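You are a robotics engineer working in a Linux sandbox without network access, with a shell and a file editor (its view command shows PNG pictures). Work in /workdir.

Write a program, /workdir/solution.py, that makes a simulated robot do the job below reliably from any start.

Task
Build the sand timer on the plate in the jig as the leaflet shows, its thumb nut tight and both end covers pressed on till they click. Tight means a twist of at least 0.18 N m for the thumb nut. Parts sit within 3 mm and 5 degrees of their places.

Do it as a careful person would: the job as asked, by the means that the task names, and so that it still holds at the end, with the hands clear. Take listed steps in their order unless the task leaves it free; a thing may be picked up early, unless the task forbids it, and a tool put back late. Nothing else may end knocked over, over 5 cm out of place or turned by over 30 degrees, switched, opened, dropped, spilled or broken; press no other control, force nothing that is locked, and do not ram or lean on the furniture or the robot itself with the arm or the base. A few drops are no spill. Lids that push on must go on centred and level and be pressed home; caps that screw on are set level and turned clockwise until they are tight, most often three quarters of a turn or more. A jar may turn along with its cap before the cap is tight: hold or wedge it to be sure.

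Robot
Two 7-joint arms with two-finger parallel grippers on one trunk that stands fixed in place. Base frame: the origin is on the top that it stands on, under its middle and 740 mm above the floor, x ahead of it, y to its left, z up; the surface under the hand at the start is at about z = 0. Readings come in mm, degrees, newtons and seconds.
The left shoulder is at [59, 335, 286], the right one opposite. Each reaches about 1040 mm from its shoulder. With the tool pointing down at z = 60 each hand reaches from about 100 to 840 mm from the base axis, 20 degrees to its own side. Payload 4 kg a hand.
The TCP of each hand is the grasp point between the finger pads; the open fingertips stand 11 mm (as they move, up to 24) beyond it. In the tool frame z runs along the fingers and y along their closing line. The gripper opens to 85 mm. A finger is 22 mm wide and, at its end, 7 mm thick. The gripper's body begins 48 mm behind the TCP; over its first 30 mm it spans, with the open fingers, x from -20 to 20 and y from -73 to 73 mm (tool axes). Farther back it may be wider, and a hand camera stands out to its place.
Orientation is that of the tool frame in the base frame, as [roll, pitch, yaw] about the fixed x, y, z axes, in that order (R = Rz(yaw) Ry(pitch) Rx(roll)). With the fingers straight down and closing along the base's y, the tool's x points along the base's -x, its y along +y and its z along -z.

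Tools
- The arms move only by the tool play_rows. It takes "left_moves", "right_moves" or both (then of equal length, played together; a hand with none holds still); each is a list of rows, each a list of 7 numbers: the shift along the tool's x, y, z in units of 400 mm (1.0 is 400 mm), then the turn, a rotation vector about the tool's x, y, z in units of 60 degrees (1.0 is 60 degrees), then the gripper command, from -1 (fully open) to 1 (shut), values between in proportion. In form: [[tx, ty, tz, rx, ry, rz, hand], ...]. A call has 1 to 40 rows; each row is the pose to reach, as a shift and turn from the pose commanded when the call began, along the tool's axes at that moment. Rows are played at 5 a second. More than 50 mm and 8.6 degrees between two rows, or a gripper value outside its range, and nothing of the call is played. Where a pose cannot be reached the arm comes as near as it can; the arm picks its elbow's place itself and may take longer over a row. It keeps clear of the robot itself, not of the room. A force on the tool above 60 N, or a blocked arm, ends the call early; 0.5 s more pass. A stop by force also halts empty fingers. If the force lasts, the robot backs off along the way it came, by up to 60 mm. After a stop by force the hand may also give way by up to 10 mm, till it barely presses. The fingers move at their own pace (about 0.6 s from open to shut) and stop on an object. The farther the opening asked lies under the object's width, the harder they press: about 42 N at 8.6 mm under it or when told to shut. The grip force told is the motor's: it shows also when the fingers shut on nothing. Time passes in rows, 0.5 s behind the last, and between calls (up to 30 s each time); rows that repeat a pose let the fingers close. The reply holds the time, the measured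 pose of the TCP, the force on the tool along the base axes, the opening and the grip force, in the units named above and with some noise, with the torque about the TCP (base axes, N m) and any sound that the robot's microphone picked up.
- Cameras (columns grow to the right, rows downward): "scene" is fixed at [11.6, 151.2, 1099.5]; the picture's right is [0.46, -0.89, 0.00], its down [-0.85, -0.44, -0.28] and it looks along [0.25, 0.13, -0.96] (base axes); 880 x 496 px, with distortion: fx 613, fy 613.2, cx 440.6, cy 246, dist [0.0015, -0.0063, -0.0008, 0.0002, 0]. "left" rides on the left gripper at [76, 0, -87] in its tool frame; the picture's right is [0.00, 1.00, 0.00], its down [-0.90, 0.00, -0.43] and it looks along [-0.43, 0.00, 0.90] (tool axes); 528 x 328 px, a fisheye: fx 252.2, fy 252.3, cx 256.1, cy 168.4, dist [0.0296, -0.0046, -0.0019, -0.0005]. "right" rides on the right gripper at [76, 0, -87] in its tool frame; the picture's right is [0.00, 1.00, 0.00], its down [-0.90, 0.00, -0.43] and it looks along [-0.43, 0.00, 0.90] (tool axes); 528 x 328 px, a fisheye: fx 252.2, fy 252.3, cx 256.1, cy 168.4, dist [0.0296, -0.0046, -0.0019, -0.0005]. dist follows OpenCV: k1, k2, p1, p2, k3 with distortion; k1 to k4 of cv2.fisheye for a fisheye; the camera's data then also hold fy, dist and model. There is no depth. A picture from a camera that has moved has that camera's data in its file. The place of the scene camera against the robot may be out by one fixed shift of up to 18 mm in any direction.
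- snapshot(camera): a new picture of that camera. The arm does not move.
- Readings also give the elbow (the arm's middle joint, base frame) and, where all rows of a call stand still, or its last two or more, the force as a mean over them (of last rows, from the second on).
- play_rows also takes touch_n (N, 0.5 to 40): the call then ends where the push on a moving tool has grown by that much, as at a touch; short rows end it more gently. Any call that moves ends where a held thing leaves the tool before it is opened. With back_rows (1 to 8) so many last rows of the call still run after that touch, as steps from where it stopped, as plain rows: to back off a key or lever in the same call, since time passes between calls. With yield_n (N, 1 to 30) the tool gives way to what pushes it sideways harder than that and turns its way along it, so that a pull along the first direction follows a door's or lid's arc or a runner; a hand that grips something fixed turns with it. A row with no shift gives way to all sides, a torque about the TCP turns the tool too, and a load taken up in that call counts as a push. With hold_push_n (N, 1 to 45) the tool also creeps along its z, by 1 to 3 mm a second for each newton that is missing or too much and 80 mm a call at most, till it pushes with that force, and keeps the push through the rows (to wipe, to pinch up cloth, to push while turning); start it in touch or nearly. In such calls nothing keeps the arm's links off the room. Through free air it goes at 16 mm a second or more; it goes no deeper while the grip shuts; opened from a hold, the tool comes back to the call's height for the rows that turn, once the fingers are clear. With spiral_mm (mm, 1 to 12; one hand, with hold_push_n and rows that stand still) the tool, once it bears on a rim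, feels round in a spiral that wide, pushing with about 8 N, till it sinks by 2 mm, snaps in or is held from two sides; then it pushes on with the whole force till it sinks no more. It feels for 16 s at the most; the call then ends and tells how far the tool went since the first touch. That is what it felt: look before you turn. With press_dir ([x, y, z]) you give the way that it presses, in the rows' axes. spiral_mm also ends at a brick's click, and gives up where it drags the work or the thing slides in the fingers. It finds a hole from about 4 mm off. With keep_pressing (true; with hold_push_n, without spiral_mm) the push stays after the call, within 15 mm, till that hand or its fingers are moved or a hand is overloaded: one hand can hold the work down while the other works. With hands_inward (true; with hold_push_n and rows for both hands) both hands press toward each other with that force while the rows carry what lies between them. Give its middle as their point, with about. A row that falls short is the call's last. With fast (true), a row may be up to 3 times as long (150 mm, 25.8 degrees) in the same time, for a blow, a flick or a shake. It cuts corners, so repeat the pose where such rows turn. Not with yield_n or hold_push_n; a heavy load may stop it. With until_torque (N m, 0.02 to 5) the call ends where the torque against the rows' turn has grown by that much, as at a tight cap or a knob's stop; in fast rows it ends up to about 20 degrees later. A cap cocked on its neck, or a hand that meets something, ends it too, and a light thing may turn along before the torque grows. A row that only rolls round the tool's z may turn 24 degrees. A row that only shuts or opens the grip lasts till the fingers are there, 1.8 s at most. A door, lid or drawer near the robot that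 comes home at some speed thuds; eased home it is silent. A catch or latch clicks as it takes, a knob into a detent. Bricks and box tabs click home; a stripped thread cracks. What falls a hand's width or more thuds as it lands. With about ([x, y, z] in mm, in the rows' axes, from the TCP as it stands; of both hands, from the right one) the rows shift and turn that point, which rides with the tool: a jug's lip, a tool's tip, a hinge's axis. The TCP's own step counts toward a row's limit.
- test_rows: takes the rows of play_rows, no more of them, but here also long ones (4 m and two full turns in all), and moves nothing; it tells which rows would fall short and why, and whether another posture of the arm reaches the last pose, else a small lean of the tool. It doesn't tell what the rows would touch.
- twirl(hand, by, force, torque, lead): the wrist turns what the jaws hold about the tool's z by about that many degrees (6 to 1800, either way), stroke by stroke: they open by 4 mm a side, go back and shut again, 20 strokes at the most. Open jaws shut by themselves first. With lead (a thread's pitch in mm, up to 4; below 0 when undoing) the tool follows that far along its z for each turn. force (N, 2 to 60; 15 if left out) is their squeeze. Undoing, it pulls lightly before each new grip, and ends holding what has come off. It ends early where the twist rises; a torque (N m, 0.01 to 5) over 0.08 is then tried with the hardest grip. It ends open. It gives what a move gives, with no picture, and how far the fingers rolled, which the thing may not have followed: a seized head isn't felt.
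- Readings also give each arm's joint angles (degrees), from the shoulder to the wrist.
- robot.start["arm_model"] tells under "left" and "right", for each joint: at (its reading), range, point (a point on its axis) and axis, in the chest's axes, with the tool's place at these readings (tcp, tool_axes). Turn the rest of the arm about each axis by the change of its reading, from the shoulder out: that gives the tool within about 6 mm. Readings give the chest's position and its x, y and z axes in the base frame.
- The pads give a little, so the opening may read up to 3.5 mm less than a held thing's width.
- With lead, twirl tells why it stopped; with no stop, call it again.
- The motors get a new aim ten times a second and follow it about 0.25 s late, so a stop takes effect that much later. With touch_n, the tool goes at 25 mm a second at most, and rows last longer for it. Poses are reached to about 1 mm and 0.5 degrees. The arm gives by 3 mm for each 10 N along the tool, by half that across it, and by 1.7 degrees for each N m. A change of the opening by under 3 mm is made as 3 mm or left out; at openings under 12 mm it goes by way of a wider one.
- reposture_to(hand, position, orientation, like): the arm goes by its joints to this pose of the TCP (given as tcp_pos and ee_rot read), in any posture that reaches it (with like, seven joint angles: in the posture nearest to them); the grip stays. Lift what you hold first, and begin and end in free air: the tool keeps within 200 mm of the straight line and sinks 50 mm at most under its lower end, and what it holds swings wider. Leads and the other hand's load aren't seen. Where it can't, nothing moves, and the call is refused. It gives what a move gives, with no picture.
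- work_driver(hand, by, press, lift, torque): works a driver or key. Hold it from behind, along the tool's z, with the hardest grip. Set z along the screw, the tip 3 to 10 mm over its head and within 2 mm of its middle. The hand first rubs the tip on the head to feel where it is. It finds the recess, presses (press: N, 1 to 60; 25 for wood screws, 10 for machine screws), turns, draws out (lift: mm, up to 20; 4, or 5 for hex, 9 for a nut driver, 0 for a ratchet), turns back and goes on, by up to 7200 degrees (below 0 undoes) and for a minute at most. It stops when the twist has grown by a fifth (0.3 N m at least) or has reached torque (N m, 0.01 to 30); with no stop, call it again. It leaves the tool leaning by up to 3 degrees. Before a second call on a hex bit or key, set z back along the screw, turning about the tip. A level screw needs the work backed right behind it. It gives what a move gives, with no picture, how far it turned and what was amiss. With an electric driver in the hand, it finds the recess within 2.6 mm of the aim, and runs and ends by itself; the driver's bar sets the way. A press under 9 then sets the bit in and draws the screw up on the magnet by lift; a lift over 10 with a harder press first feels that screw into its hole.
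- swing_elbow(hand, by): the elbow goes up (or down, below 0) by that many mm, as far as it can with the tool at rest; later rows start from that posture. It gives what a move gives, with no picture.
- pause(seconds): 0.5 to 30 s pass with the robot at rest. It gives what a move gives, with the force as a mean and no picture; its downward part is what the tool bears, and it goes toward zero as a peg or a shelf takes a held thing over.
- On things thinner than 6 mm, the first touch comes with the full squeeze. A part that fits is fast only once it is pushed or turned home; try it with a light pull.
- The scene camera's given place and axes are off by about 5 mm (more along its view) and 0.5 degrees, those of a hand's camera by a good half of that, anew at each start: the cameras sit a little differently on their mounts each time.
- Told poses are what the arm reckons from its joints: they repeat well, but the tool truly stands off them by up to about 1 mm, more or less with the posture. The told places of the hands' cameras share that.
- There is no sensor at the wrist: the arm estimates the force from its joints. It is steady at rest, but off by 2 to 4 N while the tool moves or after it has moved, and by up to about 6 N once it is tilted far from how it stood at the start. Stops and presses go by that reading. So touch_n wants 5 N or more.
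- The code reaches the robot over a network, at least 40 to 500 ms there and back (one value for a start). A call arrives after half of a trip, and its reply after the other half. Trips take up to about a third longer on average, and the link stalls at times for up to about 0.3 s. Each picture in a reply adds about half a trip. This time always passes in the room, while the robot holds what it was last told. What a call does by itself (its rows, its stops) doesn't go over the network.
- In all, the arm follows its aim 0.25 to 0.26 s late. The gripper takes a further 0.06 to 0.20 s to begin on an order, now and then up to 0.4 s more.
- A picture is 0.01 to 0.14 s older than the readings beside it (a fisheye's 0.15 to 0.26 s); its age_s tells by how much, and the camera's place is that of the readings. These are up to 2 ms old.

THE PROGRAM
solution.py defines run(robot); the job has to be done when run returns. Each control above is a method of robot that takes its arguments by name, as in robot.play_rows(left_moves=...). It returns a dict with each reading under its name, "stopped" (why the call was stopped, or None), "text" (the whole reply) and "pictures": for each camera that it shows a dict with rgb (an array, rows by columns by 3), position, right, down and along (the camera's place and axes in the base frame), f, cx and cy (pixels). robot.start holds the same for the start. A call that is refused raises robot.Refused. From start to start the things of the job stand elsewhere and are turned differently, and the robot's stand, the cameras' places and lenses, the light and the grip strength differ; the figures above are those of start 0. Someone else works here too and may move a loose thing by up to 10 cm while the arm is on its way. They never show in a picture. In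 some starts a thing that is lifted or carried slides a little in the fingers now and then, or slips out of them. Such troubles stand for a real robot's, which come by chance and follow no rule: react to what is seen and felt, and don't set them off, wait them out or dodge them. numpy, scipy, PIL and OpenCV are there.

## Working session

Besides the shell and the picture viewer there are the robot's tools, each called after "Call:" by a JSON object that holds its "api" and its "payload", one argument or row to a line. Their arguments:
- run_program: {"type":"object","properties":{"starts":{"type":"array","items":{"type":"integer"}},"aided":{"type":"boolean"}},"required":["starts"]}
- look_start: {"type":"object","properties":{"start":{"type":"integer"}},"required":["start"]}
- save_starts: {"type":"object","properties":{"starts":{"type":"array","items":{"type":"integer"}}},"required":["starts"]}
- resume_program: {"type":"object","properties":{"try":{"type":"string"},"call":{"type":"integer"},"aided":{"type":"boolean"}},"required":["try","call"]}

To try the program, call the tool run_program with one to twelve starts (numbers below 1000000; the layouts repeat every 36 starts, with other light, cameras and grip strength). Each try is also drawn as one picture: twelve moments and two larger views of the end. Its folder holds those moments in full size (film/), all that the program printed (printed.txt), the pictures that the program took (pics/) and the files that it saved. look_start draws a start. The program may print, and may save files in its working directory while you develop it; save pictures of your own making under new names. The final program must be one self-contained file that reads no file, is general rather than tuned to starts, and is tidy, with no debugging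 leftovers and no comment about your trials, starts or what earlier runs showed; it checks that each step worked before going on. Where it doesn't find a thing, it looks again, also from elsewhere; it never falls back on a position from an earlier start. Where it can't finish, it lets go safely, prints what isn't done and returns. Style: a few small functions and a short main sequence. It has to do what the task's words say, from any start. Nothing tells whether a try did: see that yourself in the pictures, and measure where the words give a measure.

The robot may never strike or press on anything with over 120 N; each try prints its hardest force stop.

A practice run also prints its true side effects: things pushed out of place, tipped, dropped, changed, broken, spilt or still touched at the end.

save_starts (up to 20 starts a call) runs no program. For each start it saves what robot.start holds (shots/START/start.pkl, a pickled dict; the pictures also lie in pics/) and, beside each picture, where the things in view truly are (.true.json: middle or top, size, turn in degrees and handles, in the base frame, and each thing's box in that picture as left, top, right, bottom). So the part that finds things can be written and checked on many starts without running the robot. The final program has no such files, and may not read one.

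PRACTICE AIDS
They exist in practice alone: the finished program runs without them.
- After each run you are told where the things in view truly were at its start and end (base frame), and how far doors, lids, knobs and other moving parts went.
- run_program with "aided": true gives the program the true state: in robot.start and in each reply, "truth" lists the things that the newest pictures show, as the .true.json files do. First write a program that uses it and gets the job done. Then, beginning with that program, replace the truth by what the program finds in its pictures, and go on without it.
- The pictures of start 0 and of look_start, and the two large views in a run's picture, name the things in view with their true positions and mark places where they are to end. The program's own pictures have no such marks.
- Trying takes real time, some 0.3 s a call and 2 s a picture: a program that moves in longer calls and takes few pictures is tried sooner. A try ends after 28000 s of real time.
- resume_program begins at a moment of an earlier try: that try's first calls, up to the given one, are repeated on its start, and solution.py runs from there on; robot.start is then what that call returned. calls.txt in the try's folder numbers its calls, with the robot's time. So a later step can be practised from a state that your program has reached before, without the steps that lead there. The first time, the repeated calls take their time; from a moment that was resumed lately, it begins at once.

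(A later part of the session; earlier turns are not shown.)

```bash
cd /workdir; cat src/c_find.py
```

```text
# ---------------------------------------------------------------- finding things

# Hue against the table's (log red/green, log green/blue), and how far it may stray.
HUES = {'green': (-.16, -.03, .05), 'brown': (.145, -.01, .045), 'brass': (.09, .45, .16), 'pink': (.27, -.15, .07),
        'paper': (-.05, -.08, .03), 'pale': (-.01, -.01, .05), 'clear': (-.09, -.08, .05)}
# What each thing shows from above (colour, patch, weight), and after what turn it looks the same.
LOOKS = {
    'jig': ([('green', SHAPES['jig'] + SHAPES['racks'], 1)], 360),
    'leaflet': ([('paper', SHAPES['leaflet'], 1)], 180),
    'disc': ([('brown', SHAPES['disc'], 1)], 1),
    'washer': ([('brass', SHAPES['washer'], 1)], 1),
    'nut': ([('brass', SHAPES['nut'], 1)], 1),
    'cover': ([('brown', SHAPES['cover'], 1)], 180),
    'board': ([('pale', SHAPES['board'], 1)], 180),
    'glass': ([('pink', [block(88, 0, 74, 14, 0, 9)], .7), ('clear', [block(-40, 0, 172, 15, 0, 9)], .5)], 360),
}
LEAST_SCORE = {'disc': 1.1, 'washer': .55, 'nut': .7, 'cover': .95, 'board': 1.1, 'glass': .8}


def table_hue(views):
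    """The hue of the bare table in front of the robot."""
    points = np.array(list(itertools.product(range(120, 560, 15), range(-250, 250, 15), [0])), float)
    colours = np.vstack([view.colours(points[None])[0, view.shows(points)] for view in views])
    return np.median(hues(colours[colours.max(1) < max(240, np.percentile(colours.max(1), 25))]), 0)


def likeness(view, colour):
    """For each pixel, how much it is of that colour (up to 1)."""
    hue = (hues(view.image) - view.hand.table_hue) * (view.image.max(-1, keepdims=True) < 248)
    *middle, spread = HUES[colour]
    like = np.exp(-.5 * (norm(np.minimum(hue, .45) - middle, axis=-1) / spread) ** 2)
    if colour in ('pale', 'brown'):
        wood, blur = np.exp(-.5 * (norm(hue, axis=-1) / .03) ** 2), 12000 / view.camera[2, 3]
        light = np.log(view.image + 4).mean(-1)
        light -= cv2.GaussianBlur(wood * light, (0, 0), blur) / (cv2.GaussianBlur(wood, (0, 0), blur) + 1e-9)
        like *= np.clip(light / .12, -.5, 1) if colour == 'pale' else np.clip(-.3 - light / .3, 0, 1)
    return np.float32(like)


def usable(view, screens):
    """The pixels that show neither the fingers nor one of the screening things."""
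    rows, columns = np.indices(view.image.shape[:2])
    mask = np.float32(np.hypot(columns - view.picture['cx'], rows - view.picture['cy']) < view.picture['f'])
    for T, solids in [(view.tool, gripper(view.opening))] + [(t.pose, t.solids) for t in screens]:
        for solid in solids:
            hull = cv2.convexHull(np.int32(view.project(apply(T, solid.edges[:, :3]))))
            cv2.fillConvexPoly(mask, hull, 0)
    return cv2.erode(mask, np.ones((7, 7)))


def level_grid(line):
    return np.dstack(np.meshgrid(line, line, [0.], indexing='ij'))


def from_above(views, colours, grid, screens):
    """The views' likeness to each colour, laid on a level grid of points."""
    total, weights = np.zeros((len(colours), *grid.shape[:2])), 1e-12
    for view in views:
        pixels, rays = np.float32(view.project(grid)), view.camera[:3, 3] - grid
        layers = [cv2.remap(layer, pixels, None, cv2.INTER_LINEAR)
                  for layer in [usable(view, screens)] + [likeness(view, colour) for colour in colours]]
        weight = layers[0] * unit(rays)[..., 2] ** 6 * 1e5 / (rays ** 2).sum(-1)
        total, weights = total + weight * layers[1:], weights + weight
    return np.float32(total / weights)


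def stencil(solids, yaw, step, reach):
    """Weights that add up what lies on the patch and take off what lies round it."""
    points = apply(pose(z=2, rz=-yaw), level_grid(np.arange(-reach, reach + 1) * step))
    depth = depth_in([s for s in solids if s.edges[:, 2].min() < 2], points)
    on, around = np.clip(.5 - depth / step, 0, 1), (depth > step) & (depth < 7 * step)
    return np.float32(on / on.sum() - around / around.sum())


def spots(views, look, middle, span, height=14, screens=()):
    """Level poses near middle at which the colours fit that look, with scores."""
    patches, period = look
    radius = norm(outline_of([s for _, solids, _ in patches for s in solids])[:, :2], axis=1).max()
    step = np.clip(radius / 45, 2, 5)
    line = np.arange(-span - radius, span + radius, step)
    grid = level_grid(line) + [*middle[:2], height]
    maps = from_above(views, [colour for colour, _, _ in patches], grid, screens)
    yaws = np.arange(0, period, min(12, 170 * step / radius))
    scores = np.array([sum(weight * cv2.filter2D(layer, -1, stencil(solids, yaw, step, int(radius / step) + 7))
                           for layer, (_, solids, weight) in zip(maps, patches)) for yaw in yaws])
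    best = scores.max(0) * (abs(grid[..., :2] - middle[:2]).max(-1) < span)
    while best.max() > .12:
        at = np.unravel_index(best.argmax(), best.shape)
        yield pose(*grid[at][:2], rz=yaws[scores[:, at[0], at[1]].argmax()]), best[at]
        best[norm(grid - grid[at], axis=-1) < max(radius * .8, 20)] = 0


def ground(things, points):
    """The height of the fixed things at these points of the table."""
    heights = np.arange(90.)
    columns = points[:, None] * [1, 1, 0] + np.outer(heights, [0, 0, 1])
    inside = [depth_in(t.solids, apply(inv(t.pose), columns)) < .01 for t in things if t.fixed]
    return (np.any(inside, 0) * heights).max(1)


def resting(part, T, things):
    """How the part would lie at T's place, on the table or on the fixed things."""
    T = pose(*T[:2, 3], rz=yaw_of(T))
    if part.kind not in ('glass', 'board'):
        return raised(T, ground(things, apply(T, [(3 * i, 3 * j, 0) for i, j in FOUR])).max())
    xs = np.linspace(1, 125, 25)
    ahead, behind = [np.max([ground(things, apply(T, np.outer(xs, [way, 0, 0]) + [0, y, 0])) for y in (-4, 4)], 0)
                     for way in BOTH]
    slopes = (ahead[:, None] - behind) / (xs[:, None] + xs)
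    levels = behind + slopes * xs
    return raised(T, levels.max() + 9 * (part.kind == 'glass')) @ pose(ry=-np.degrees(slopes.flat[levels.argmax()]))


def hole_darkness(views, T, shifts=((0, 0, 0),)):
    """How much darker than the wood the views are where the board at T, so shifted, has its hole."""
    points = apply(T, np.array(shifts)[:, None] + [(5 * i, 5 * j, 12 * (T[2, 2] > -.5)) for i, j in [(0, 0), *FOUR]])
    total, count = 0, 1e-9
    for view in views:
        shown, grey = view.shows(points).all(1), view.colours(points).mean(-1) + 1
        total, count = total + shown * (1 - grey[:, 0] / np.median(grey[:, 1:], 1)), count + shown
    return total / count


def on_hole(views, T, across=(0,), upward=(0,)):
    """The board's pose T, shifted to where the views show its hole best."""
    shifts = list(itertools.product(np.arange(-60, 61, 1.5), across, upward))
    return T @ pose(*shifts[hole_darkness(views, T, shifts).argmax()])


def aslant(views, part, T):
    """Guesses at how a fallen part may lean on other things, if upright it would lie at T."""
    if part.kind != 'board':
        return [T] + [T @ pose(rz=yaw) @ part.lying(pose(ry=slant)) for slant in (30, 60) for yaw in range(0, 360, 45)]
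    hole = on_hole(views, pose(*T[:2, 3], rz=yaw_of(T)), range(-20, 21, 2), range(0, 70, 4))
    return [hole @ pose(z=12, rx=roll, ry=pitch) @ face for face in (pose(z=-12), pose(rx=180))
            for roll in range(-30, 31, 15) for pitch in range(-16, 17, 8)]


def guesses(part, views, things, *region):
    """Where the colours suggest the part: pose, colour score, and whether it may have fallen there."""
    look, screens = LOOKS[part.kind], [t for t in things if t.kind == 'leaflet']
    fallen = part.searches and part.kind != 'glass'
    for rank, (T, score) in zip(range(5), spots(views, look, *region, screens)):
        yield resting(part, T, things), score, False
        if fallen and rank < 3:
            yield from ((U, score, True) for U in aslant(views, part, resting(part, T, things)))
    for turn, _, _ in TUMBLES[part.kind] if fallen else ():
        lie = part.lying(turn)
        section = raised(lie, 2 - apply(lie, part.solids[0].edges[:, :3])[:, 2].mean())
        patch = look[0][0][0], [solid.moved(section) for solid in part.solids], 1
        for T, score in itertools.islice(spots(views, ([patch], 360), *region, screens), 3):
            T = raised(T, resting(part, T, things)[2, 3])
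            yield from ((T @ pose(rz=yaw) @ lie, score, True) for yaw in (0, 180, 20, 200, -20, 160))


def candidates(part, views, things, *region):
    """Poses in the region (middle, span, height) at which the views show such a part, each with a score."""
    def refined(T, fallen):
        slack, spans = ([6, 6, 4, 8, 8, 8], (8, 6, 4, 3, 2)) if fallen else ([6, 6, .5, .1, .1, 4], (6, 4, 3, 2))
        T, share, _ = fit(views, part, T, slack, things, spans)
        return T, share + (hole_darkness(views, T)[0] / 2 if part.kind == 'board' else 0)
    for T, colour, fallen in guesses(part, views, things, *region):
        fits = [refined(T, fallen)]
        if part.kind == 'board' and not fallen:
            fits.append(refined(resting(part, on_hole(views, fits[0][0]), things), False))
        for T, share in fits:
            if share + colour > LEAST_SCORE[part.kind]:
                yield share + colour - .02 * fallen - tilt_of(T) / 2500, T


def taken(part, T, things):
    """Whether another thing of the part's colour is known to lie at T."""
    alike = [t for t in things if t.kind in LOOKS and t.pose is not None
             and LOOKS[t.kind][0][0][0] == LOOKS[part.kind][0][0][0]]
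    return any(norm((t.pose - T)[:2, 3]) < 15 or t.gap(apply(T, part.edges[:, :3])) < -3 for t in alike)


def locate(parts, views, things, middle, span, heights=(14,)):
    """Finds the parts in the views, surest first; those that are not seen get no pose."""
    for part in parts:
        part.pose = None
    kinds = {part.kind: part for part in sorted(parts, key=lambda part: part.searches)}
    found = [(score, kind, T) for kind, part in kinds.items() for height in heights
             for score, T in candidates(part, views, things, middle, span, height)]
    for _, kind, T in sorted(found, key=lambda item: -item[0]):
        lost = [part for part in parts if part.kind == kind and part.pose is None]
        if lost and not taken(lost[0], T, things):
            lost[0].pose = T
```

```bash
cd /workdir; cat src/d_hand.py src/e_plan.py
```

```text
# ---------------------------------------------------------------- hands

UPPER_ARM, FOREARM, WRIST_TO_TCP, LINK_RADIUS = 420.8, 314.4, 309.5, 50
SHOULDER = np.array([60, 330, 286.])
SQUEEZE = 12
WRIST = outline_of([block(28, 0, 152, 110, -200, -72, 20)])[:, :3]


class Hand:
    def __init__(self, robot, side, things):
        self.robot, self.side, self.things = robot, side, things
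        self.sign = 1 if side == 'left' else -1
        self.shoulder = SHOULDER * [1, self.sign, 1]
        self.jaws = 85.
        self.held = self.hold = self.table_hue = None
        self.read(robot.start)
        self.aim = self.pose
        picture, camera = robot.start['pictures'][side], np.eye(4)
        camera[:3] = np.transpose([picture[key] for key in ('right', 'down', 'along', 'position')])
        self.mount = inv(self.pose) @ camera

    def read(self, reply):
        self.pose = pose(*reply[self.side + '_tcp_pos'])
        self.pose[:3, :3] = Rotation.from_euler('xyz', reply[self.side + '_ee_rot'], degrees=True).as_matrix()
        self.opening = reply[self.side + '_gripper_width']
        self.elbow_height = reply[self.side + '_elbow'][2]
        self.swivel, *_, self.twist = -self.sign * np.array(reply[self.side + '_joint angles'])
        if self.held:
            self.held.pose = self.pose @ self.hold
        return reply

    def rows(self, path):
        shifts = [inv(self.aim) @ T for T in path]
        return {self.side + '_moves': [[*map(float, np.r_[D[:3, 3] / 400, turn_of(D) / 60, 1 - self.jaws / 42.5])]
                                       for D in shifts]}

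    def play(self, path, **options):
        """Plays the poses; the reply tells whether something stopped them."""
        for i in range(0, len(path), 20):
            reply = self.read(self.robot.play_rows(**self.rows(path[i:i + 20]), **options))
            self.aim = path[i:i + 20][-1]
            if reply['stopped'] or 'hold_push_n' in options or norm((self.aim - self.pose)[:3, 3]) > 5:
                self.aim = self.pose
                break
        if self.held and self.opening < self.jaws + SQUEEZE - 4:
            self.held = None
            raise Trouble('it slipped out of the fingers')
        return reply

    def line(self, goal, step=30):
        shift, turn = goal[:3, 3] - self.aim[:3, 3], turn_of(inv(self.aim) @ goal)
        count = int(max(norm(shift) / step, norm(turn) / 6)) + 1
        return [pose(*shift * t) @ self.aim @ pose(0, 0, 0, *turn * t) for t in np.arange(1, count + 1) / count]

    def settle(self, goal):
        """Goes straight to goal and takes out what error the readings show."""
        self.play(self.line(goal))
        for _ in range(3):
            error = inv(self.pose) @ goal
            if norm(error[:3, 3]) < .35 and norm(turn_of(error)) < .25:
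                break
            self.play(self.line(self.aim @ error))

    def lower(self, height, way=raised):
        """Goes down gently, to that height or to a touch."""
        self.play(self.line(way(self.aim, height - self.pose[2, 3]), 3), touch_n=6)

    def push(self, force, **options):
        """Pushes straight down with that force."""
        return self.play([self.aim] * 6, hold_push_n=force, press_dir=(-self.aim[2, :3]).tolist(), **options)

    def lift(self, by):
        self.play(self.line(raised(self.aim, by), 15))

    def grip(self, opening):
        self.jaws = float(np.clip(opening, 0, 85))
        self.play([self.aim] * 2)

    def look(self):
        self.read(self.robot.pause(seconds=.5))
        return View(self.robot.snapshot(camera=self.side)['pictures'][self.side], self)

    def arm(self, T):
        """Elbow and wrist with the elbow up, and how strained that is (1 or more: out of reach)."""
        wrist = T[:3, 3] - WRIST_TO_TCP * T[:3, 2]
        way, span = unit(wrist - self.shoulder), norm(wrist - self.shoulder)
        along = np.clip((UPPER_ARM ** 2 - FOREARM ** 2 + span ** 2) / (2 * span), -UPPER_ARM, UPPER_ARM)
        across = unit(np.cross(way, [0, 0, 1]))
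        elbow = self.shoulder + along * way + np.sqrt(UPPER_ARM ** 2 - along ** 2) * np.cross(across, way)
        forearm = unit(wrist - elbow)
        bend = np.degrees(np.arccos(np.clip(forearm @ T[:3, 2], -1, 1)))
        roll = np.degrees(np.arctan2(across @ T[:3, 2], np.cross(forearm, across) @ T[:3, 2]))
        twist = np.degrees(np.arctan2(forearm @ T[:3, 1], forearm @ T[:3, 0]))
        to_post = min(norm(point[:2] - self.shoulder[:2] * [1, -1]) for point in (wrist, wrist + 130 * T[:3, 2]))
        strain = max(abs(span - 493) / 233, abs(bend - 62) / 50, abs(roll) / 85, abs(twist) / 155,
                     abs(self.polar(T)[3]) / 155, 124 / to_post)
        return elbow, wrist, strain

    def links(self, T):
        """Points along the arm."""
        joints = [self.shoulder, *self.arm(T)[:2], apply(T, [0, 0, -120])]
        return np.vstack([np.linspace(a, b, 10) for a, b in zip(joints, joints[1:])])

    def polar(self, T):
        """Distance and bearing from the shoulder, height, and heading against that bearing."""
        x, y, _ = T[:3, 3] - self.shoulder
        bearing = np.degrees(np.arctan2(y, x))
        return np.array([np.hypot(x, y), bearing, T[2, 3], wrap(np.degrees(np.arctan2(T[0, 1], -T[1, 1])) - bearing)])

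    def sweep(self, A, B, coarseness=1.):
        """Poses from A to B round the shoulder, turning the way that the wrist allows."""
        a, b = self.polar(A), self.polar(B)
        for end in a, b:
            if abs(end[3]) > 160 or abs(self.twist) > 160 and abs(wrap(end[3] - self.polar(self.aim)[3])) < 20:
                end[3] += 360 * round((self.twist - end[3]) / 360)
        base = pose(rz=-a[1] - a[3]) @ A
        rest, d = turn_of(inv(base) @ pose(rz=-b[1] - b[3]) @ B), b - a
        length = np.hypot(norm(d[[0, 2]]), np.radians(d[1]) * max(a[0], b[0]))
        count = int(max(length / (25 if self.held else 45), (abs(d[1] + d[3]) + norm(rest)) / 8) / coarseness) + 1
        path = []
        for t in np.arange(1, count + 1) / count:
            radius, bearing, z, twist = a + t * d
            path.append(pose(rz=bearing + twist) @ base @ pose(0, 0, 0, *rest * t))
            path[-1][:3, 3] = apply(pose(*self.shoulder[:2], z, rz=bearing), [radius, 0, 0])
        return path

    def body(self, opening, load=None, hold=None):
        """Points on the hand and on its load, in the tool frame."""
        points = [outline_of(gripper(opening))[:, :3], WRIST]
        return np.vstack(points + ([apply(hold, load.edges[::2, :3])] if load else []))

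    def gaps(self, path, body, skip=None):
        """How near the body and the arm come to each thing along the path."""
        points = np.vstack([apply(T, body) for T in path])
        gaps = {t: t.gap(points) for t in self.things if t.pose is not None and t is not skip}
        links = np.vstack([self.links(T) for T in path])
        return {t: min(gap, t.gap(links) - LINK_RADIUS) if t.kind == 'leaflet' else gap for t, gap in gaps.items()}

    def room_at(self, T):
        """The smallest gap to other things with the hand, as it is, at T."""
        return min(self.gaps([T], self.body(self.jaws, self.held, self.hold), self.held).values())

    def fits(self, T):
        return self.arm(T)[2] < 1 and self.room_at(T) > 20

    def drawn_in(self, T, radius):
        """An upright pose high up, on the way from the shoulder to T."""
        _, bearing, _, twist = self.polar(T)
        return pose(*self.shoulder[:2], rz=bearing) @ tool(radius, 0, 340, twist)

    def route(self, goal):
        """Waypoints that lead up, over at the lowest clear height (else drawn in), and down to goal."""
        ends, body = (self.aim, goal), self.body(self.jaws, self.held, self.hold)
        at_ends = self.gaps(ends, body, self.held)
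        strain = max(1, *[self.arm(T)[2] + .3 * (self.arm(T)[2] > 1) for T in ends])
        distance = norm((self.aim - goal)[:2, 3])
        least = 0 if distance < 100 else 65 if self.held or distance < 300 else 110
        margin = 25 if self.held and self.held.kind in ('glass', 'board') else 12

        def above(T, height):
            return raised(T, max(0, height - apply(T, body)[:, 2].min()))

        def free(A, B):
            path = self.sweep(A, B, .4)
            return (all(self.arm(T)[2] < strain for T in path)
                    and all(gap > min(margin, at_ends[t] - 4) for t, gap in self.gaps(path, body, self.held).items()))
        for heights in sorted(itertools.product((0, 65, 85, 110, 160, 230, 300), repeat=2), key=sum):
            A, B = map(above, ends, heights)
            if min(heights) >= least and free(A, B):
                return [A, B, goal]
        for radius in 480, 380:
            inner = [self.drawn_in(T, radius) for T in ends]
            A, B = [next((above(T, h) for h in (110, 160, 65, 0) if free(U, above(T, h))), None)
                    for T, U in zip(ends, inner)]
            if A is not None and B is not None and free(*inner):
                return [A, *inner, B, goal]
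        raise Trouble('there is no clear way for the hand')

    def path(self, waypoints):
        pairs = zip([self.aim, *waypoints], waypoints)
        return [T for A, B in pairs if not np.allclose(A, B) for T in self.sweep(A, B)] or [self.aim]

    def unwind(self):
        """Brings an arm whose shoulder has wound round back to its usual posture, high up in free air."""
        T = self.drawn_in(self.aim, 380)
        self.play(self.path(self.route(T)))
        _, bearing, _, twist = self.polar(T)
        with contextlib.suppress(self.robot.Refused):
            self.read(self.robot.reposture_to(
                hand=self.side, position=T[:3, 3].tolist(),
                orientation=Rotation.from_matrix(T[:3, :3]).as_euler('xyz', degrees=True).tolist(),
                like=[-self.sign * float(bearing), 10, 0, 90, 0, 80, -self.sign * float(twist)]))
            self.aim = self.pose

    def travel(self, goal):
        for _ in range(3):
            if abs(self.swivel - self.polar(self.aim)[1]) > 120:
                self.unwind()
            stopped = self.play(self.path(self.route(goal)))['stopped']
            droop = self.arm(self.aim)[0][2] - self.elbow_height
            if droop > 15:
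                self.read(self.robot.swing_elbow(hand=self.side, by=float(min(droop, 400))))
            if norm((self.pose - goal)[:3, 3]) < 5 and norm(turn_of(inv(self.pose) @ goal)) < 2:
                return
            if self.room_at(pose(20) @ self.aim) > 3:
                self.play(self.line(pose(20) @ self.aim))
        raise Trouble(f'the hand did not arrive ({stopped})')

    def look_from(self, T):
        self.travel(T)
        return self.look()

    def look_twice(self, T):
        """A picture from beside T, then one from T, so that heights can be told."""
        near = np.copysign(1, (inv(T) @ self.aim)[1, 3])
        beside = [raised(T, rise) @ pose(y=shift * side * near)
                  for shift in (65, 35, 0) for rise in (10, 35, 70) for side in BOTH]
        return [self.look_from(next((U for U in beside if self.fits(U)), T)), self.look_from(T)]

    def viewpoint(self, target, distance, twist):
        """A pose from which the camera sees the target; None if there is none."""
        bearing = self.polar(pose(*target))[1]
        poses = [pose(*target, rz=bearing) @ pose(ry=-lean) @ tool(0, 0, distance + more, twist)
                 for more in (0, 60, 150) for lean in (0, 15, -15, 30, 45)]
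        return next((T for T in poses if self.fits(T)), None)

    def park(self):
        rest = tool(190, 687 * self.sign, 340, 70 * self.sign)
        if norm((self.pose - rest)[:3, 3]) > 20:
            self.travel(rest)


# ---------------------------------------------------------------- planning

ANY_WAY = range(0, 360, 15)
NUT_WIDTH = 25.5
# For each part: width, headings, offsets along the part, height of the fingertips.
GRIPS = {
    'disc': [(40, ANY_WAY, [0], 1)],
    'washer': [(24, ANY_WAY, [0], -1.5), (24, ANY_WAY, [0], 1)],
    'nut': [(NUT_WIDTH, ANY_WAY, [0], 2.5)],
    'board': [(52, [0, 180], [0, 30, -30, 55, -55], 2.5)],
    'glass': [(18, [0, 180], [36, -36, 50, -50, 68, -68, 85, -85], -6)],
    'cover': [(52, [0, 180], [0], 3), (34, [90, 270], [0], 3)],
}
# These only serve to bring a fallen part to a better place.
MAKESHIFT_GRIPS = {'board': [(52, [0, 180], [80, -80], 2.5), (52, [0, 180], [123, -123], 20)]}
LEANS = (0, 12, -12, 24, -24, 36, -36, 48)
SPARE = 9
HOVER = 45
PRESS_OPENING = 14
TIGHT = .28


def reaching(offset, heading, lean, tips, width):
    """The hand's pose in a part's frame, with its lowest fingertip at the height tips."""
    sin, cos = np.sin(np.radians(lean)), np.cos(np.radians(lean))
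    tip = tool(11 * cos * np.clip(lean / 30, -1, 1), 0, tips + 11 * abs(sin), 0, lean)
    return pose(rz=heading) @ pose(offset) @ tip @ pose(z=-fingertip(width))


def grasps(part, aside):
    """Ways to hold the part: the hand's pose in the part's frame, the width, and a cost."""
    frame, grips = np.eye(4), GRIPS[part.kind] + aside * MAKESHIFT_GRIPS.get(part.kind, [])
    if part.tumble():
        turn, _, grips = part.tumble()
        frame, grips = inv(part.lying(turn)), aside * grips
    for width, headings, offsets, tips in grips:
        offsets = offsets + [7, -7] * (aside and offsets == [0])
        for heading, offset, lean in itertools.product(headings, offsets, LEANS):
            cost = abs(lean) / 6 + abs(offset) / 20 + 2 * tips + (part.kind == 'glass' and (offset < 0 or heading != 0))
            yield frame @ reaching(offset, heading, lean, tips, width), width, cost


def strain(hand, T):
    return max(hand.arm(raised(T, z))[2] for z in (0, HOVER + 20))


def effort(hand, T):
    """How awkward it is for the hand to work at T; infinite where it cannot."""
    value = strain(hand, T)
    return 3 * value ** 3 + (hand.polar(T)[3] / 140) ** 2 if value < 1 else np.inf


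def room(hand, T, width, part):
    """The smallest gap to other things as the open hand comes down to T; below 0 if it would meet the table."""
    lowest = apply(T, hand.body(width))[:, 2].min()
    if lowest < -.5:
        return lowest
    path = [backed(T, z) for z in (0, 5, 11, 18, 26, 35, HOVER)]
    return min(gap - 8 * (thing.kind == 'leaflet') for thing, gap in hand.gaps(path, hand.body(width + SPARE), part).items())


def covered(part, things):
    """Whether the board or a loose part is over this one."""
    inner = part.edges[:, :3] - 4 * np.sign(part.edges[:, :3]) * [1, 1, 0]
    above = np.vstack([apply(raised(part.pose, z), inner) for z in (10, 20)])
    return any(t.gap(above) < -2 for t in things
               if t is not part and t.pose is not None and (t.kind == 'board' or not t.fixed))


def best_plan(hands, part, goals, aside=False):
    """The best way to take the part and bring it to one of the goals: hand, grasp, width, goal; or None."""
    if covered(part, hands[0].things):
        return None
    ways = [(cost + effort(hand, part.pose @ grasp), hand, grasp, width)
            for hand, (grasp, width, cost) in itertools.product(hands, grasps(part, aside))]
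    least, best = np.inf, None
    for cost, hand, grasp, width in sorted(ways, key=lambda way: way[0]):
        if cost >= least:
            break
        gap = room(hand, part.pose @ grasp, width, part)
        if gap < .5:
            continue
        costs = [cost + max(0, 6 - gap) + effort(hand, goal @ grasp) for goal in goals]
        for i in np.argsort(costs)[:8]:
            if costs[i] < least and room(hand, goals[i] @ grasp, width, part) > -2.5:
                least, best = costs[i], (hand, grasp, width, goals[i])
    return best


def in_the_way(hands, loose, part, goals):
    """A loose part that can be taken and without which there would be a plan; or None."""
    for other in loose:
        if other is not part and other.pose is not None and other.gap(apply(part.pose, part.edges[:, :3])) < 60:
            was, other.pose = other.pose, None
            plan, other.pose = best_plan(hands, part, goals), was
            if plan and best_plan(hands, other, [was], aside=True):
                return other
    return None


def free_places(things, part, suits):
    """Some free places on the table near the jig at which the part, set down there, suits."""
    jig, was = next(t for t in things if t.kind == 'jig').pose, part.pose
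    lies = [part.lying(turn) for turn in (part.tumble()[1] if part.tumble() else [np.eye(4)])]
    places = [jig @ pose(x, y, rz=yaw) @ lie for x in range(-390, 391, 30) for y in range(-230, 71, 30)
              for yaw in range(0, 360, 90 if part.round and len(lies) == 1 else 30) for lie in lies]
    others, found = [t for t in things if t is not part and t.pose is not None], []
    for T in sorted(places, key=lambda T: norm((T - jig)[:2, 3]) + norm((T - was)[:2, 3]) / 2):
        part.pose, points = T, apply(T, part.edges[::3, :3])
        if (len(found) < 24 * len(lies) and T[0, 3] > 130 and norm(abs(T[:2, 3]) - SHOULDER[:2]) > 260
                and all(t.gap(points) > 25 for t in others) and suits()):
            found.append(T)
    part.pose = was
    return found


def pressing_poses(hand, cover):
    """Poses with the fingertips on the middle of the cover, with their costs."""
    poses = [(abs(lean) / 3, cover.pose @ reaching(0, heading, lean, 17, PRESS_OPENING))
             for heading in range(0, 360, 30) for lean in LEANS[:5]]
    return [(cost + effort(hand, T), hand, T) for cost, T in poses
            if strain(hand, T) < .97 and room(hand, T, PRESS_OPENING, cover) > 3]


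def pressing_plans(hands, covers):
    """For either way to share the covers out, the easiest poses that keep the arms apart; the better first."""
    def cost(pair):
        arms_apart = cdist(*[hand.links(T) for _, hand, T in pair]).min()
        hands_apart = cdist(*[apply(T, WRIST[::4]) for _, _, T in pair]).min()
        return pair[0][0] + pair[1][0] + max(0, 180 - arms_apart) / 4 + max(0, 140 - hands_apart) / 10
    plans = [min(itertools.product(*map(pressing_poses, hands, order)), key=cost, default=None)
             for order in (covers, covers[::-1])]
    return [sorted([(hand, T) for _, hand, T in plan], key=lambda item: -item[1][0, 3])
            for plan in sorted(filter(None, plans), key=cost)]
```

```bash
cd /workdir; cat src/f_job.py; cat w/tail.py
```

```text
# ---------------------------------------------------------------- the bench

SURVEY = [(230, 480, 12), (460, 330, 12), (690, 130, 22), (250, 130, 12)]
WHOLE_TABLE = np.array([480., 100.]), 620


class Bench:
    """The things and the two hands. One hand works at a time; the other waits aside."""

    def __init__(self, robot):
        self.robot = robot
        self.things = [Thing(kind) for kind in [*SHAPES, 'cover']]
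        self.hands = [Hand(robot, side, self.things) for side in ('left', 'right')]
        self['robot'].pose = np.eye(4)

    def __getitem__(self, kind):
        return next(thing for thing in self.things if thing.kind == kind)

    def loose(self):
        return [thing for thing in self.things if not thing.fixed]

    def use(self, hand, opening=85):
        for other in self.hands:
            if other is not hand:
                other.park()
        hand.jaws = opening
        return hand

    def survey(self, turn=0):
        """Pictures of the whole table; with turn, from other places."""
        views = []
        for hand in self.hands:
            poses = [tool(x - abs(turn), (y + turn) * hand.sign, 380, turn * hand.sign, lean) for x, y, lean in SURVEY]
            seen = [self.use(hand).look_from(T) for T in poses if hand.fits(T)]
            if hand.table_hue is None:
                hand.table_hue = table_hue(seen)
            views += seen
        return views

    def set_jig(self, T):
        self['jig'].pose = self['plate'].pose = self['racks'].pose = T


def find_jig(bench, views):
    """Finds the jig and the leaflet behind it; tells whether they were seen."""
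    seen = {}
    for thing, slack in (bench['jig'], 8), (bench['leaflet'], 20):
        fits = []
        for T, score in itertools.islice(spots(views, LOOKS[thing.kind], *WHOLE_TABLE), 3):
            if seen and (inv(T) @ seen['jig'])[1, 3] > 0:
                T = T @ pose(rz=180)
            T, share, _ = fit(views, thing, T, [slack, slack, .01, .01, .01, 4], spans=(8, 6, 4, 3, 2))
            fits.append((share + score, T))
        score, seen[thing.kind] = max(fits, key=lambda item: item[0], default=(0, None))
        if score < .6:
            return False
    bench.set_jig(seen['jig'])
    bench['leaflet'].pose = seen['leaflet']
    return True


def calibrate(bench, hand, far_views):
    """Finds how the camera sits on the hand by looking at the jig from several sides."""
    jig = bench['jig']
    bench.use(hand)
    poses = [hand.viewpoint(jig.pose[:3, 3], 150, twist) for twist in (-100, 0, 100)]
    views = [hand.look_from(T) for T in poses if T is not None] + [view for view in far_views if view.hand is hand]
    for spans in (12, 8, 6, 4, 3), (4, 3, 2, 2):
        T, share, correction = fit(views, jig, jig.pose, [8, 8, .01, .01, .01, 3, 4, 4, 4, .5, .5, .5], bench.things, spans)
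        hand.mount = hand.mount @ correction
        bench.set_jig(T)
    if share < .45:
        raise Trouble('the jig does not look as expected')


def take_stock(bench):
    for hand in bench.hands:
        hand.lift(380 - hand.pose[2, 3])
    views = []
    for turn in 0, 30, -30:
        views += bench.survey(turn)
        if find_jig(bench, views):
            break
    else:
        raise Trouble('the jig or the leaflet is not to be seen')
    for hand in bench.hands[::-1]:
        calibrate(bench, hand, views)
    locate(bench.loose(), views, bench.things, *WHOLE_TABLE)


def search(bench, part):
    """Looks for the part round where it last was; all over the table if that fails, and every third time."""
    part.searches += 1
    if part.pose is not None and part.searches % 3:
        middle = part.pose[:3, 3] * [1, 1, 0]
        hand = bench.use(min(bench.hands, key=lambda hand: abs(hand.polar(part.pose)[0] - 450)))
        poses = [hand.viewpoint(middle, 240, twist) for twist in (-90, 0, 90)]
        locate([part], [hand.look_from(T) for T in poses if T is not None], bench.things, middle, 200, (14, 55))
        if part.pose is not None:
            return
    for turn in 0, 30, -30:
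        locate(bench.loose(), bench.survey(turn), bench.things, *WHOLE_TABLE)
        if part.pose is not None:
            return
    raise Trouble(f'the {part.kind} is not to be seen')


def measure(views, part, guess, things):
    """The part's pose from close pictures, and the share of its edges that the last of them shows."""
    roll, yaw = .01 if part.kind == 'glass' else 2, .01 if part.round else 3
    T = fit(views, part, guess, [4, 4, 4, roll, 2, yaw], things, (8, 6, 4, 3, 2, 2))[0]
    return T, fit(views[-1:], part, T, [.1] * 6, things, (2,))[1]


def offset(part, A, B):
    """How far the part's outline moves from pose A to pose B."""
    if part.round:
        A = A @ pose(rz=yaw_of(inv(A) @ B))
    return norm(apply(A - B, part.edges[:, :3]), axis=1).max()


# ---------------------------------------------------------------- handling

# How high over its seat a part first meets the stud, rim or pegs, and under what height it counts as in.
MATING = {'disc': (30, 12), 'board': (24, 3), 'washer': (12, 7), 'nut': (3.5, 1.9), 'glass': (20, 4), 'cover': (9.5, 4.5)}
# The share of its edges that a close picture shows of a part that is really there.
LEAST_SHARE = {'disc': .65, 'board': .55, 'washer': .55, 'nut': .7, 'glass': .55, 'cover': .55}


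def inspect(bench, hand, part, grasp, leeway):
    """Looks closely at the part from over the grasp; tells whether it lies as was thought."""
    thought = part.pose
    views = hand.look_twice(backed(thought @ grasp, HOVER))
    part.pose, share = measure(views, part, thought, bench.things)
    if share < LEAST_SHARE[part.kind] - leeway or part.kind == 'board' and not part.tumble() and hole_darkness(views[-1:], part.pose)[0] < .5:
        part.pose = thought
        search(bench, part)
        return False
    flat = resting(part, part.pose, bench.things)
    if part.kind != 'glass' and offset(part, flat, part.pose) < 3:
        part.pose = fit(views, part, flat, [2, 2, .1, .05, .05, .01 if part.round else 2], bench.things, (3, 2, 2))[0]
    return offset(part, thought, part.pose) < 6


def close_on(hand, width):
    hand.grip(width - SQUEEZE)
    if abs(hand.opening - width) > 3.5:
        hand.grip(width + SPARE)
        raise Trouble('the fingers did not close on it')


def pick(hand, part, grasp, width):
    """Takes the part up. For a thin one on a flat top, the fingertips first feel for that top."""
    goal = part.pose @ grasp
    hand.settle(backed(goal, 20))
    hand.lower(goal[2, 3], backed)
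    if hand.pose[2, 3] > goal[2, 3] + 3:
        raise Trouble('the fingers met something on the way down')
    tips = apply(goal, [(0, j * (width / 2 + 6), fingertip(width)) for j in BOTH])
    if part.kind in ('disc', 'washer') and ground(hand.things, tips).max() > part.pose[2, 3] - 2:
        hand.push(6)
    close_on(hand, width)
    hand.held, hand.hold = part, inv(grasp)
    hand.hold[[0, 2], 3] = (inv(hand.pose) @ part.pose)[[0, 2], 3]
    hand.lift(25)


def fetch(bench, part, goals, aside=False):
    """Takes the part so that it can be brought to one of the goals; returns the hand and that goal."""
    for leeway in 0, .1, .2, .2, .2, .2:
        if part.pose is None:
            search(bench, part)
        plan = best_plan(bench.hands, part, goals, aside)
        if plan is None:
            return None, None
        hand, grasp, width, goal = plan
        bench.use(hand, width + SPARE)
        if inspect(bench, hand, part, grasp, leeway) and room(hand, part.pose @ grasp, width, part) > 0:
            pick(hand, part, grasp, width)
            return hand, goal
    raise Trouble('it could not be taken')


def regard_load(bench, hand, view):
    """Takes account of a part that has slid in the fingers."""
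    part = hand.held
    T, share, _ = fit([view], part, part.pose, [3, 3, 2, .01 if part.kind == 'glass' else 4, 4, .01 if part.round else 1],
                      bench.things, (10, 6, 4, 3, 2, 2))
    if share > .5 and offset(part, T, part.pose) > 1.5:
        hand.hold = inv(hand.pose) @ T
        hand.hold[1, 3] = 0


def release(hand):
    hand.held = None
    hand.grip(hand.opening + SPARE)
    hand.play(hand.line(backed(hand.aim, HOVER), 15))


def put_down(bench, hand, goal):
    """Lays the held part on the table."""
    regard_load(bench, hand, hand.look_from(raised(goal @ inv(hand.hold), 25)))
    hand.settle(raised(goal @ inv(hand.hold), 15))
    hand.lower(hand.pose[2, 3] - 19)
    release(hand)


def move_aside(bench, part, seats=None):
    """Moves the part to a free place; with seats, an upright part to one from which it can be brought to them."""
    tumbled = part.tumble()
    places = free_places(bench.things, part, lambda: tumbled or not seats or best_plan(bench.hands, part, seats))
    hand, goal = fetch(bench, part, places, aside=True)
    if hand is None:
        raise Trouble(f'the {part.kind} is out of reach')
    put_down(bench, hand, goal)
    if tumbled:
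        search(bench, part)


def insert(bench, hand, base, seat):
    """Sets the held part on its seat on the base."""
    part = hand.held
    entry, play = MATING[part.kind]
    hover = entry + (12 if part.round else 20)
    for shift in 0, 0, 2, -2:
        views = hand.look_twice(raised(base.pose @ seat @ inv(hand.hold), hover))
        regard_load(bench, hand, views[-1])
        T, share, _ = fit(views, base, base.pose, [2, 2, .02, .02, .02, 1], bench.things, (6, 4, 3, 2, 2))
        if share < .4:
            raise Trouble(f'the {base.kind} is not where it was')
        base.pose = T
        goal = base.pose @ seat @ pose(shift) @ inv(hand.hold)
        hand.settle(raised(goal, entry + 3))
        hand.lower(goal[2, 3] - (.5 if part.kind == 'cover' else 3))
        if hand.pose[2, 3] > goal[2, 3] + play and part.kind != 'glass':
            hand.push(5 if part.kind == 'cover' else 8, spiral_mm=4)
        if hand.pose[2, 3] < goal[2, 3] + play:
            return release(hand)
        hand.lift(goal[2, 3] + hover - hand.pose[2, 3])
    raise Trouble('it does not go in')


def sits(bench, hand, part, goal, rise):
    """Looks from where the hand stands whether the part is at the goal."""
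    part.pose, share = measure(hand.look_twice(raised(hand.aim, rise)), part, goal, bench.things)
    return share > LEAST_SHARE[part.kind] - .1 and offset(part, part.pose, goal) < (6 if part.kind == 'glass' else 4)


def back_off(bench):
    """After a trouble: lifts the hands clear, and lays down what they still hold."""
    for hand in bench.hands:
        try:
            if hand.pose[2, 3] < 140:
                hand.lift(40)
            if hand.held:
                part, grasp = hand.held, inv(hand.hold)
                places = free_places(bench.things, part, lambda: strain(hand, part.pose @ grasp) < 1
                                     and room(hand, part.pose @ grasp, hand.opening, part) > -2.5)
                put_down(bench, hand, min(places, key=lambda T: effort(hand, T @ grasp), default=part.pose))
        except Trouble as trouble:
            print(f'While backing off: {trouble}')
            with contextlib.suppress(Trouble):
                if hand.held:
                    hand.lower(0)
                    release(hand)


def withdraw(bench):
    """Takes both hands away; either may have to wait for the other."""
    back_off(bench)
    for hand in bench.hands * 2:
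        with contextlib.suppress(Trouble):
            hand.park()


# ---------------------------------------------------------------- the steps

def attempt(bench, part, action, *details):
    """Does the action with the part, beginning anew when something goes wrong."""
    for _ in range(9):
        try:
            return action(bench, part, *details)
        except Trouble as trouble:
            print(f'{part.kind}: {trouble}; looking again')
            back_off(bench)
            if not part.fixed:
                search(bench, part)
    raise Trouble(f'the {part.kind} could not be handled')


def install(bench, part, base, seat):
    """Brings the part to its seat on the base, first making way for the hand if need be."""
    seats = [base.pose @ seat @ pose(rz=turn) for turn in (ANY_WAY if part.round else (0, 180))]
    for _ in range(5):
        hand, goal = fetch(bench, part, seats)
        if hand:
            break
        obstacle = in_the_way(bench.hands, bench.loose(), part, seats)
        if obstacle:
            attempt(bench, obstacle, move_aside)
        else:
            move_aside(bench, part, seats)
    else:
        raise Trouble('there is no way to take it')
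    seat = inv(base.pose) @ goal
    try:
        insert(bench, hand, base, seat)
    except Trouble as trouble:
        if hand.held or norm((part.pose - goal)[:2, 3]) > 15:
            raise
        print(f'{part.kind}: {trouble}; looking whether it fell into place')
        release(hand)
    goal = base.pose @ seat
    if not any(sits(bench, hand, part, goal, rise) for rise in (0, 30)):
        raise Trouble('it does not sit right')
    part.pose, part.fixed = goal, True


def clear_jig(bench):
    """Moves aside what would be caught under the board."""
    board = bench['board']
    for part in bench.loose():
        if part is not board and part.pose is not None:
            points = apply(inv(bench['jig'].pose) @ part.pose, part.edges[:, :3]) * [1, 1, 0]
            if depth_in(board.solids, points).min() < 10:
                attempt(bench, part, move_aside)


def run_down(bench, hand, T):
    """Takes the nut anew from T and twirls it; tells whether it took the torque."""
    hand.travel(T)
    hand.settle(T)
    close_on(hand, NUT_WIDTH)
    hand.push(6)
    reply = hand.read(bench.robot.twirl(hand=hand.side, by=720, force=20, torque=TIGHT, lead=1))
    hand.aim = hand.pose
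    hand.grip(NUT_WIDTH + 13)
    return 'torque asked for' in str(reply['stopped'])


def tighten(bench, nut, board):
    """Sets the nut on the stud, runs it down until it takes the torque, and looks whether it has come home."""
    if not nut.fixed:
        install(bench, nut, board, pose(z=20.7))
    home = board.pose @ pose(z=15)
    height = home[2, 3] + 4 + fingertip(NUT_WIDTH)
    hand, T = min([(hand, tool(*home[:2, 3], height, hand.polar(home)[1] + 90)) for hand in bench.hands],
                  key=lambda item: strain(*item))
    views = bench.use(hand, NUT_WIDTH + 13).look_twice(raised(T, HOVER))
    seen, share = measure(views, nut, nut.pose, bench.things)
    if share < LEAST_SHARE['nut'] - .15:
        nut.fixed = False
        raise Trouble('it is not on the stud')
    T[:2, 3] = seen[:2, 3]
    hand.settle(raised(T, 20))
    tight = any(run_down(bench, hand, T) for _ in range(8))
    hand.lift(HOVER)
    if not (tight and sits(bench, hand, nut, home, 0) and nut.pose[2, 3] < home[2, 3] + 2):
        raise Trouble('the nut did not get tight')
    nut.pose = home


def press_pair(bench, plan):
    """Puts a hand on each cover, so that the timer cannot tip, and presses each; counts the clicks."""
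    for hand, T in plan:
        hand.jaws = PRESS_OPENING
        hand.travel(raised(T, 25))
        hand.settle(raised(T, 2))
    rows = {key: moves for hand in bench.hands for key, moves in hand.rows([hand.aim] * 8).items()}
    reply = bench.robot.play_rows(**rows, hold_push_n=5)
    clicks = 0
    for hand in bench.hands:
        hand.read(reply)
        hand.aim = hand.pose
        clicks += any(re.search('heard.*(snap|click)', hand.push(force)['text']) for force in (24, 32, 42))
        hand.push(5)
    return clicks


def press_covers(bench, covers):
    clicks = 0
    for plan in pressing_plans(bench.hands, covers) * 2:
        withdraw(bench)
        try:
            clicks += press_pair(bench, plan)
        except Trouble as trouble:
            print(f'covers: {trouble}; trying another way')
        if clicks >= len(covers):
            return
    raise Trouble('a cover did not click')


def run(robot):
    bench = Bench(robot)
    plate, board = bench['plate'], bench['board']
    covers = [thing for thing in bench.things if thing.kind == 'cover']
    steps = [
        ('find the parts', take_stock),
        ('clear the jig', clear_jig),
        ('spacer disc', attempt, bench['disc'], install, plate, pose(z=26)),
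        ('scale board', attempt, board, install, plate, pose(z=32)),
        ('washer', attempt, bench['washer'], install, board, pose(z=12)),
        ('thumb nut', attempt, bench['nut'], tighten, board),
        ('sand glass', attempt, bench['glass'], install, board, pose(z=39)),
        ('first cover', attempt, covers[0], install, board, pose(123, 0, 40.2)),
        ('second cover', attempt, covers[1], install, board, pose(-123, 0, 40.2)),
        ('covers pressed home', press_covers, covers)]
    try:
        while steps:
            steps[0][1](bench, *steps[0][2:])
            steps.pop(0)
    except (Trouble, robot.Refused) as trouble:
        print(f'Stopped: {trouble}. Not done:', ', '.join(step[0] for step in steps))
    withdraw(bench)


# ---- development logging (not part of the final program)
import pickle, time as _time, traceback
np.set_printoptions(precision=1, suppress=True, linewidth=200)
_REC, _STATE = [], {'tag': '', 'clock': 0, 'truth': {}, 'calls': 0}
_NAMES = {'wall plate': 'jig', 'spacer disc': 'disc', 'scale board': 'board', 'brass washer': 'washer',
          'thumb nut': 'nut', 'sand glass': 'glass', 'end cover': 'cover', 'leaflet': 'leaflet'}


def _log(*a):
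    with open('log.txt', 'a') as f:
        _print(f"[{_STATE['calls']} {_STATE['clock']:.0f}s]", *a, file=f)


_print = print


def print(*a):
    _log('PRINT', *a)
    _print(*a)


def _p(T):
    return 'None' if T is None else f'{T[:3, 3]} yaw {yaw_of(T):.1f} tilt {tilt_of(T):.1f}'


def _true(kind, T):
    best = None
    for t in _STATE['truth'] or []:
        if _NAMES.get(t['name']) == ('jig' if kind == 'plate' else kind) and T is not None:
            c = np.array([*t['centre'][:2], t['centre'][2] if kind == 'glass' else t['foot_top_z'][0]])
            if best is None or norm(c - T[:3, 3]) < norm(best[0]):
                best = T[:3, 3] - c, wrap(2 * (yaw_of(T) - t['yaw'])) / 2
    return '' if best is None else f' ERR {best[0]} {best[1]:.1f}'


class _Robot:
    def __init__(self, robot):
        self._robot, self.start, self.Refused = robot, robot.start, robot.Refused

    def __getattr__(self, name):
        def call(**k):
            try:
                r = getattr(self._robot, name)(**k)
            except self.Refused as e:
                _log('REFUSED', name, str(e)[:200])
                raise
            _STATE['calls'] += 1
            _STATE['clock'] = r.get('clock', _STATE['clock'])
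            if name == 'snapshot':
                _STATE['truth'] = r.get('truth')
            if name != 'snapshot':
                with open('joints.txt', 'a') as f:
                    _print(_STATE['calls'], name, r['left_tcp_pos'], r['left_joint angles'], r['right_tcp_pos'], r['right_joint angles'], file=f)
            heard = re.search('heard.*', r['text'])
            opts = {a: b for a, b in k.items() if 'moves' not in a and a != 'press_dir'}
            if r.get('stopped') or heard or 'hold_push_n' in k or 'touch_n' in k or name in ('twirl', 'swing_elbow', 'reposture_to'):
                side = k.get('hand') or ('left' if 'left_moves' in k else 'right')
                _log('  ', name, side[0], opts, 'z', r[side + '_tcp_pos'][2], 'F', r[side + '_wrist_force'], 'w', r[side + '_gripper_width'],
                     (r.get('stopped') or '').split(';')[0][-70:], heard.group(0) if heard else '')
            return r
        return call


_view0 = View.__init__


def _view(self, picture, hand):
    _view0(self, picture, hand)
    _REC.append((_STATE['tag'], picture, hand.pose, hand.opening, hand.side, hand.mount.copy(), _STATE['truth']))


View.__init__ = _view


def _wrap(name, after=None, before=None):
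    f = globals()[name]

    def g(*a, **k):
        old, _STATE['tag'] = _STATE['tag'], name
        if before:
            before(*a, **k)
        try:
            r = f(*a, **k)
        finally:
            _STATE['tag'] = old
        if after:
            after(r, *a, **k)
        return r
    globals()[name] = g


_fit0 = fit


def fit(views, thing, guess, *a, **k):
    r = _fit0(views, thing, guess, *a, **k)
    if _STATE['tag'] not in ('locate', 'find_jig'):
        _log('  fit', _STATE['tag'], f'#{len(_REC) - 1}', thing.kind, _p(r[0]), f'share {r[1]:.2f} moved {offset(thing, guess, r[0]):.1f}', _true(thing.kind, r[0]))
    return r


_wrap('locate', lambda r, parts, *a: [_log('locate', p.kind, _p(p.pose)) for p in parts])
_wrap('find_jig')
_wrap('calibrate')
_wrap('search', before=lambda b, p: _log('SEARCH', p.kind))
_wrap('inspect')
_wrap('pick', lambda r, h, p, g, w: _log('picked', p.kind, h.side, _p(g), 'opening', h.opening))
_wrap('regard_load')
_wrap('put_down', before=lambda b, h, g: _log('PUT DOWN', h.held.kind, _p(g)))
_wrap('insert', before=lambda b, h, base, seat: _log('insert', h.held.kind, 'goal tcp', (base.pose @ seat @ inv(h.hold))[:3, 3]))
_wrap('sits', lambda r, *a: _log('sits', r))
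_wrap('tighten')
_wrap('press_pair', before=lambda b, plan: [_log('press', h.side, h.polar(T), 'tilt', tilt_of(T)) for h, T in plan])
_wrap('press_covers')
_run0 = run


def run(robot):
    try:
        _run0(_Robot(robot))
    except Exception:
        _log(traceback.format_exc())
        print('CRASH', traceback.format_exc()[-200:])
    finally:
        pickle.dump(_REC, open('rec.pkl', 'wb'))
        _log('end; cpu', _time.process_time())
```

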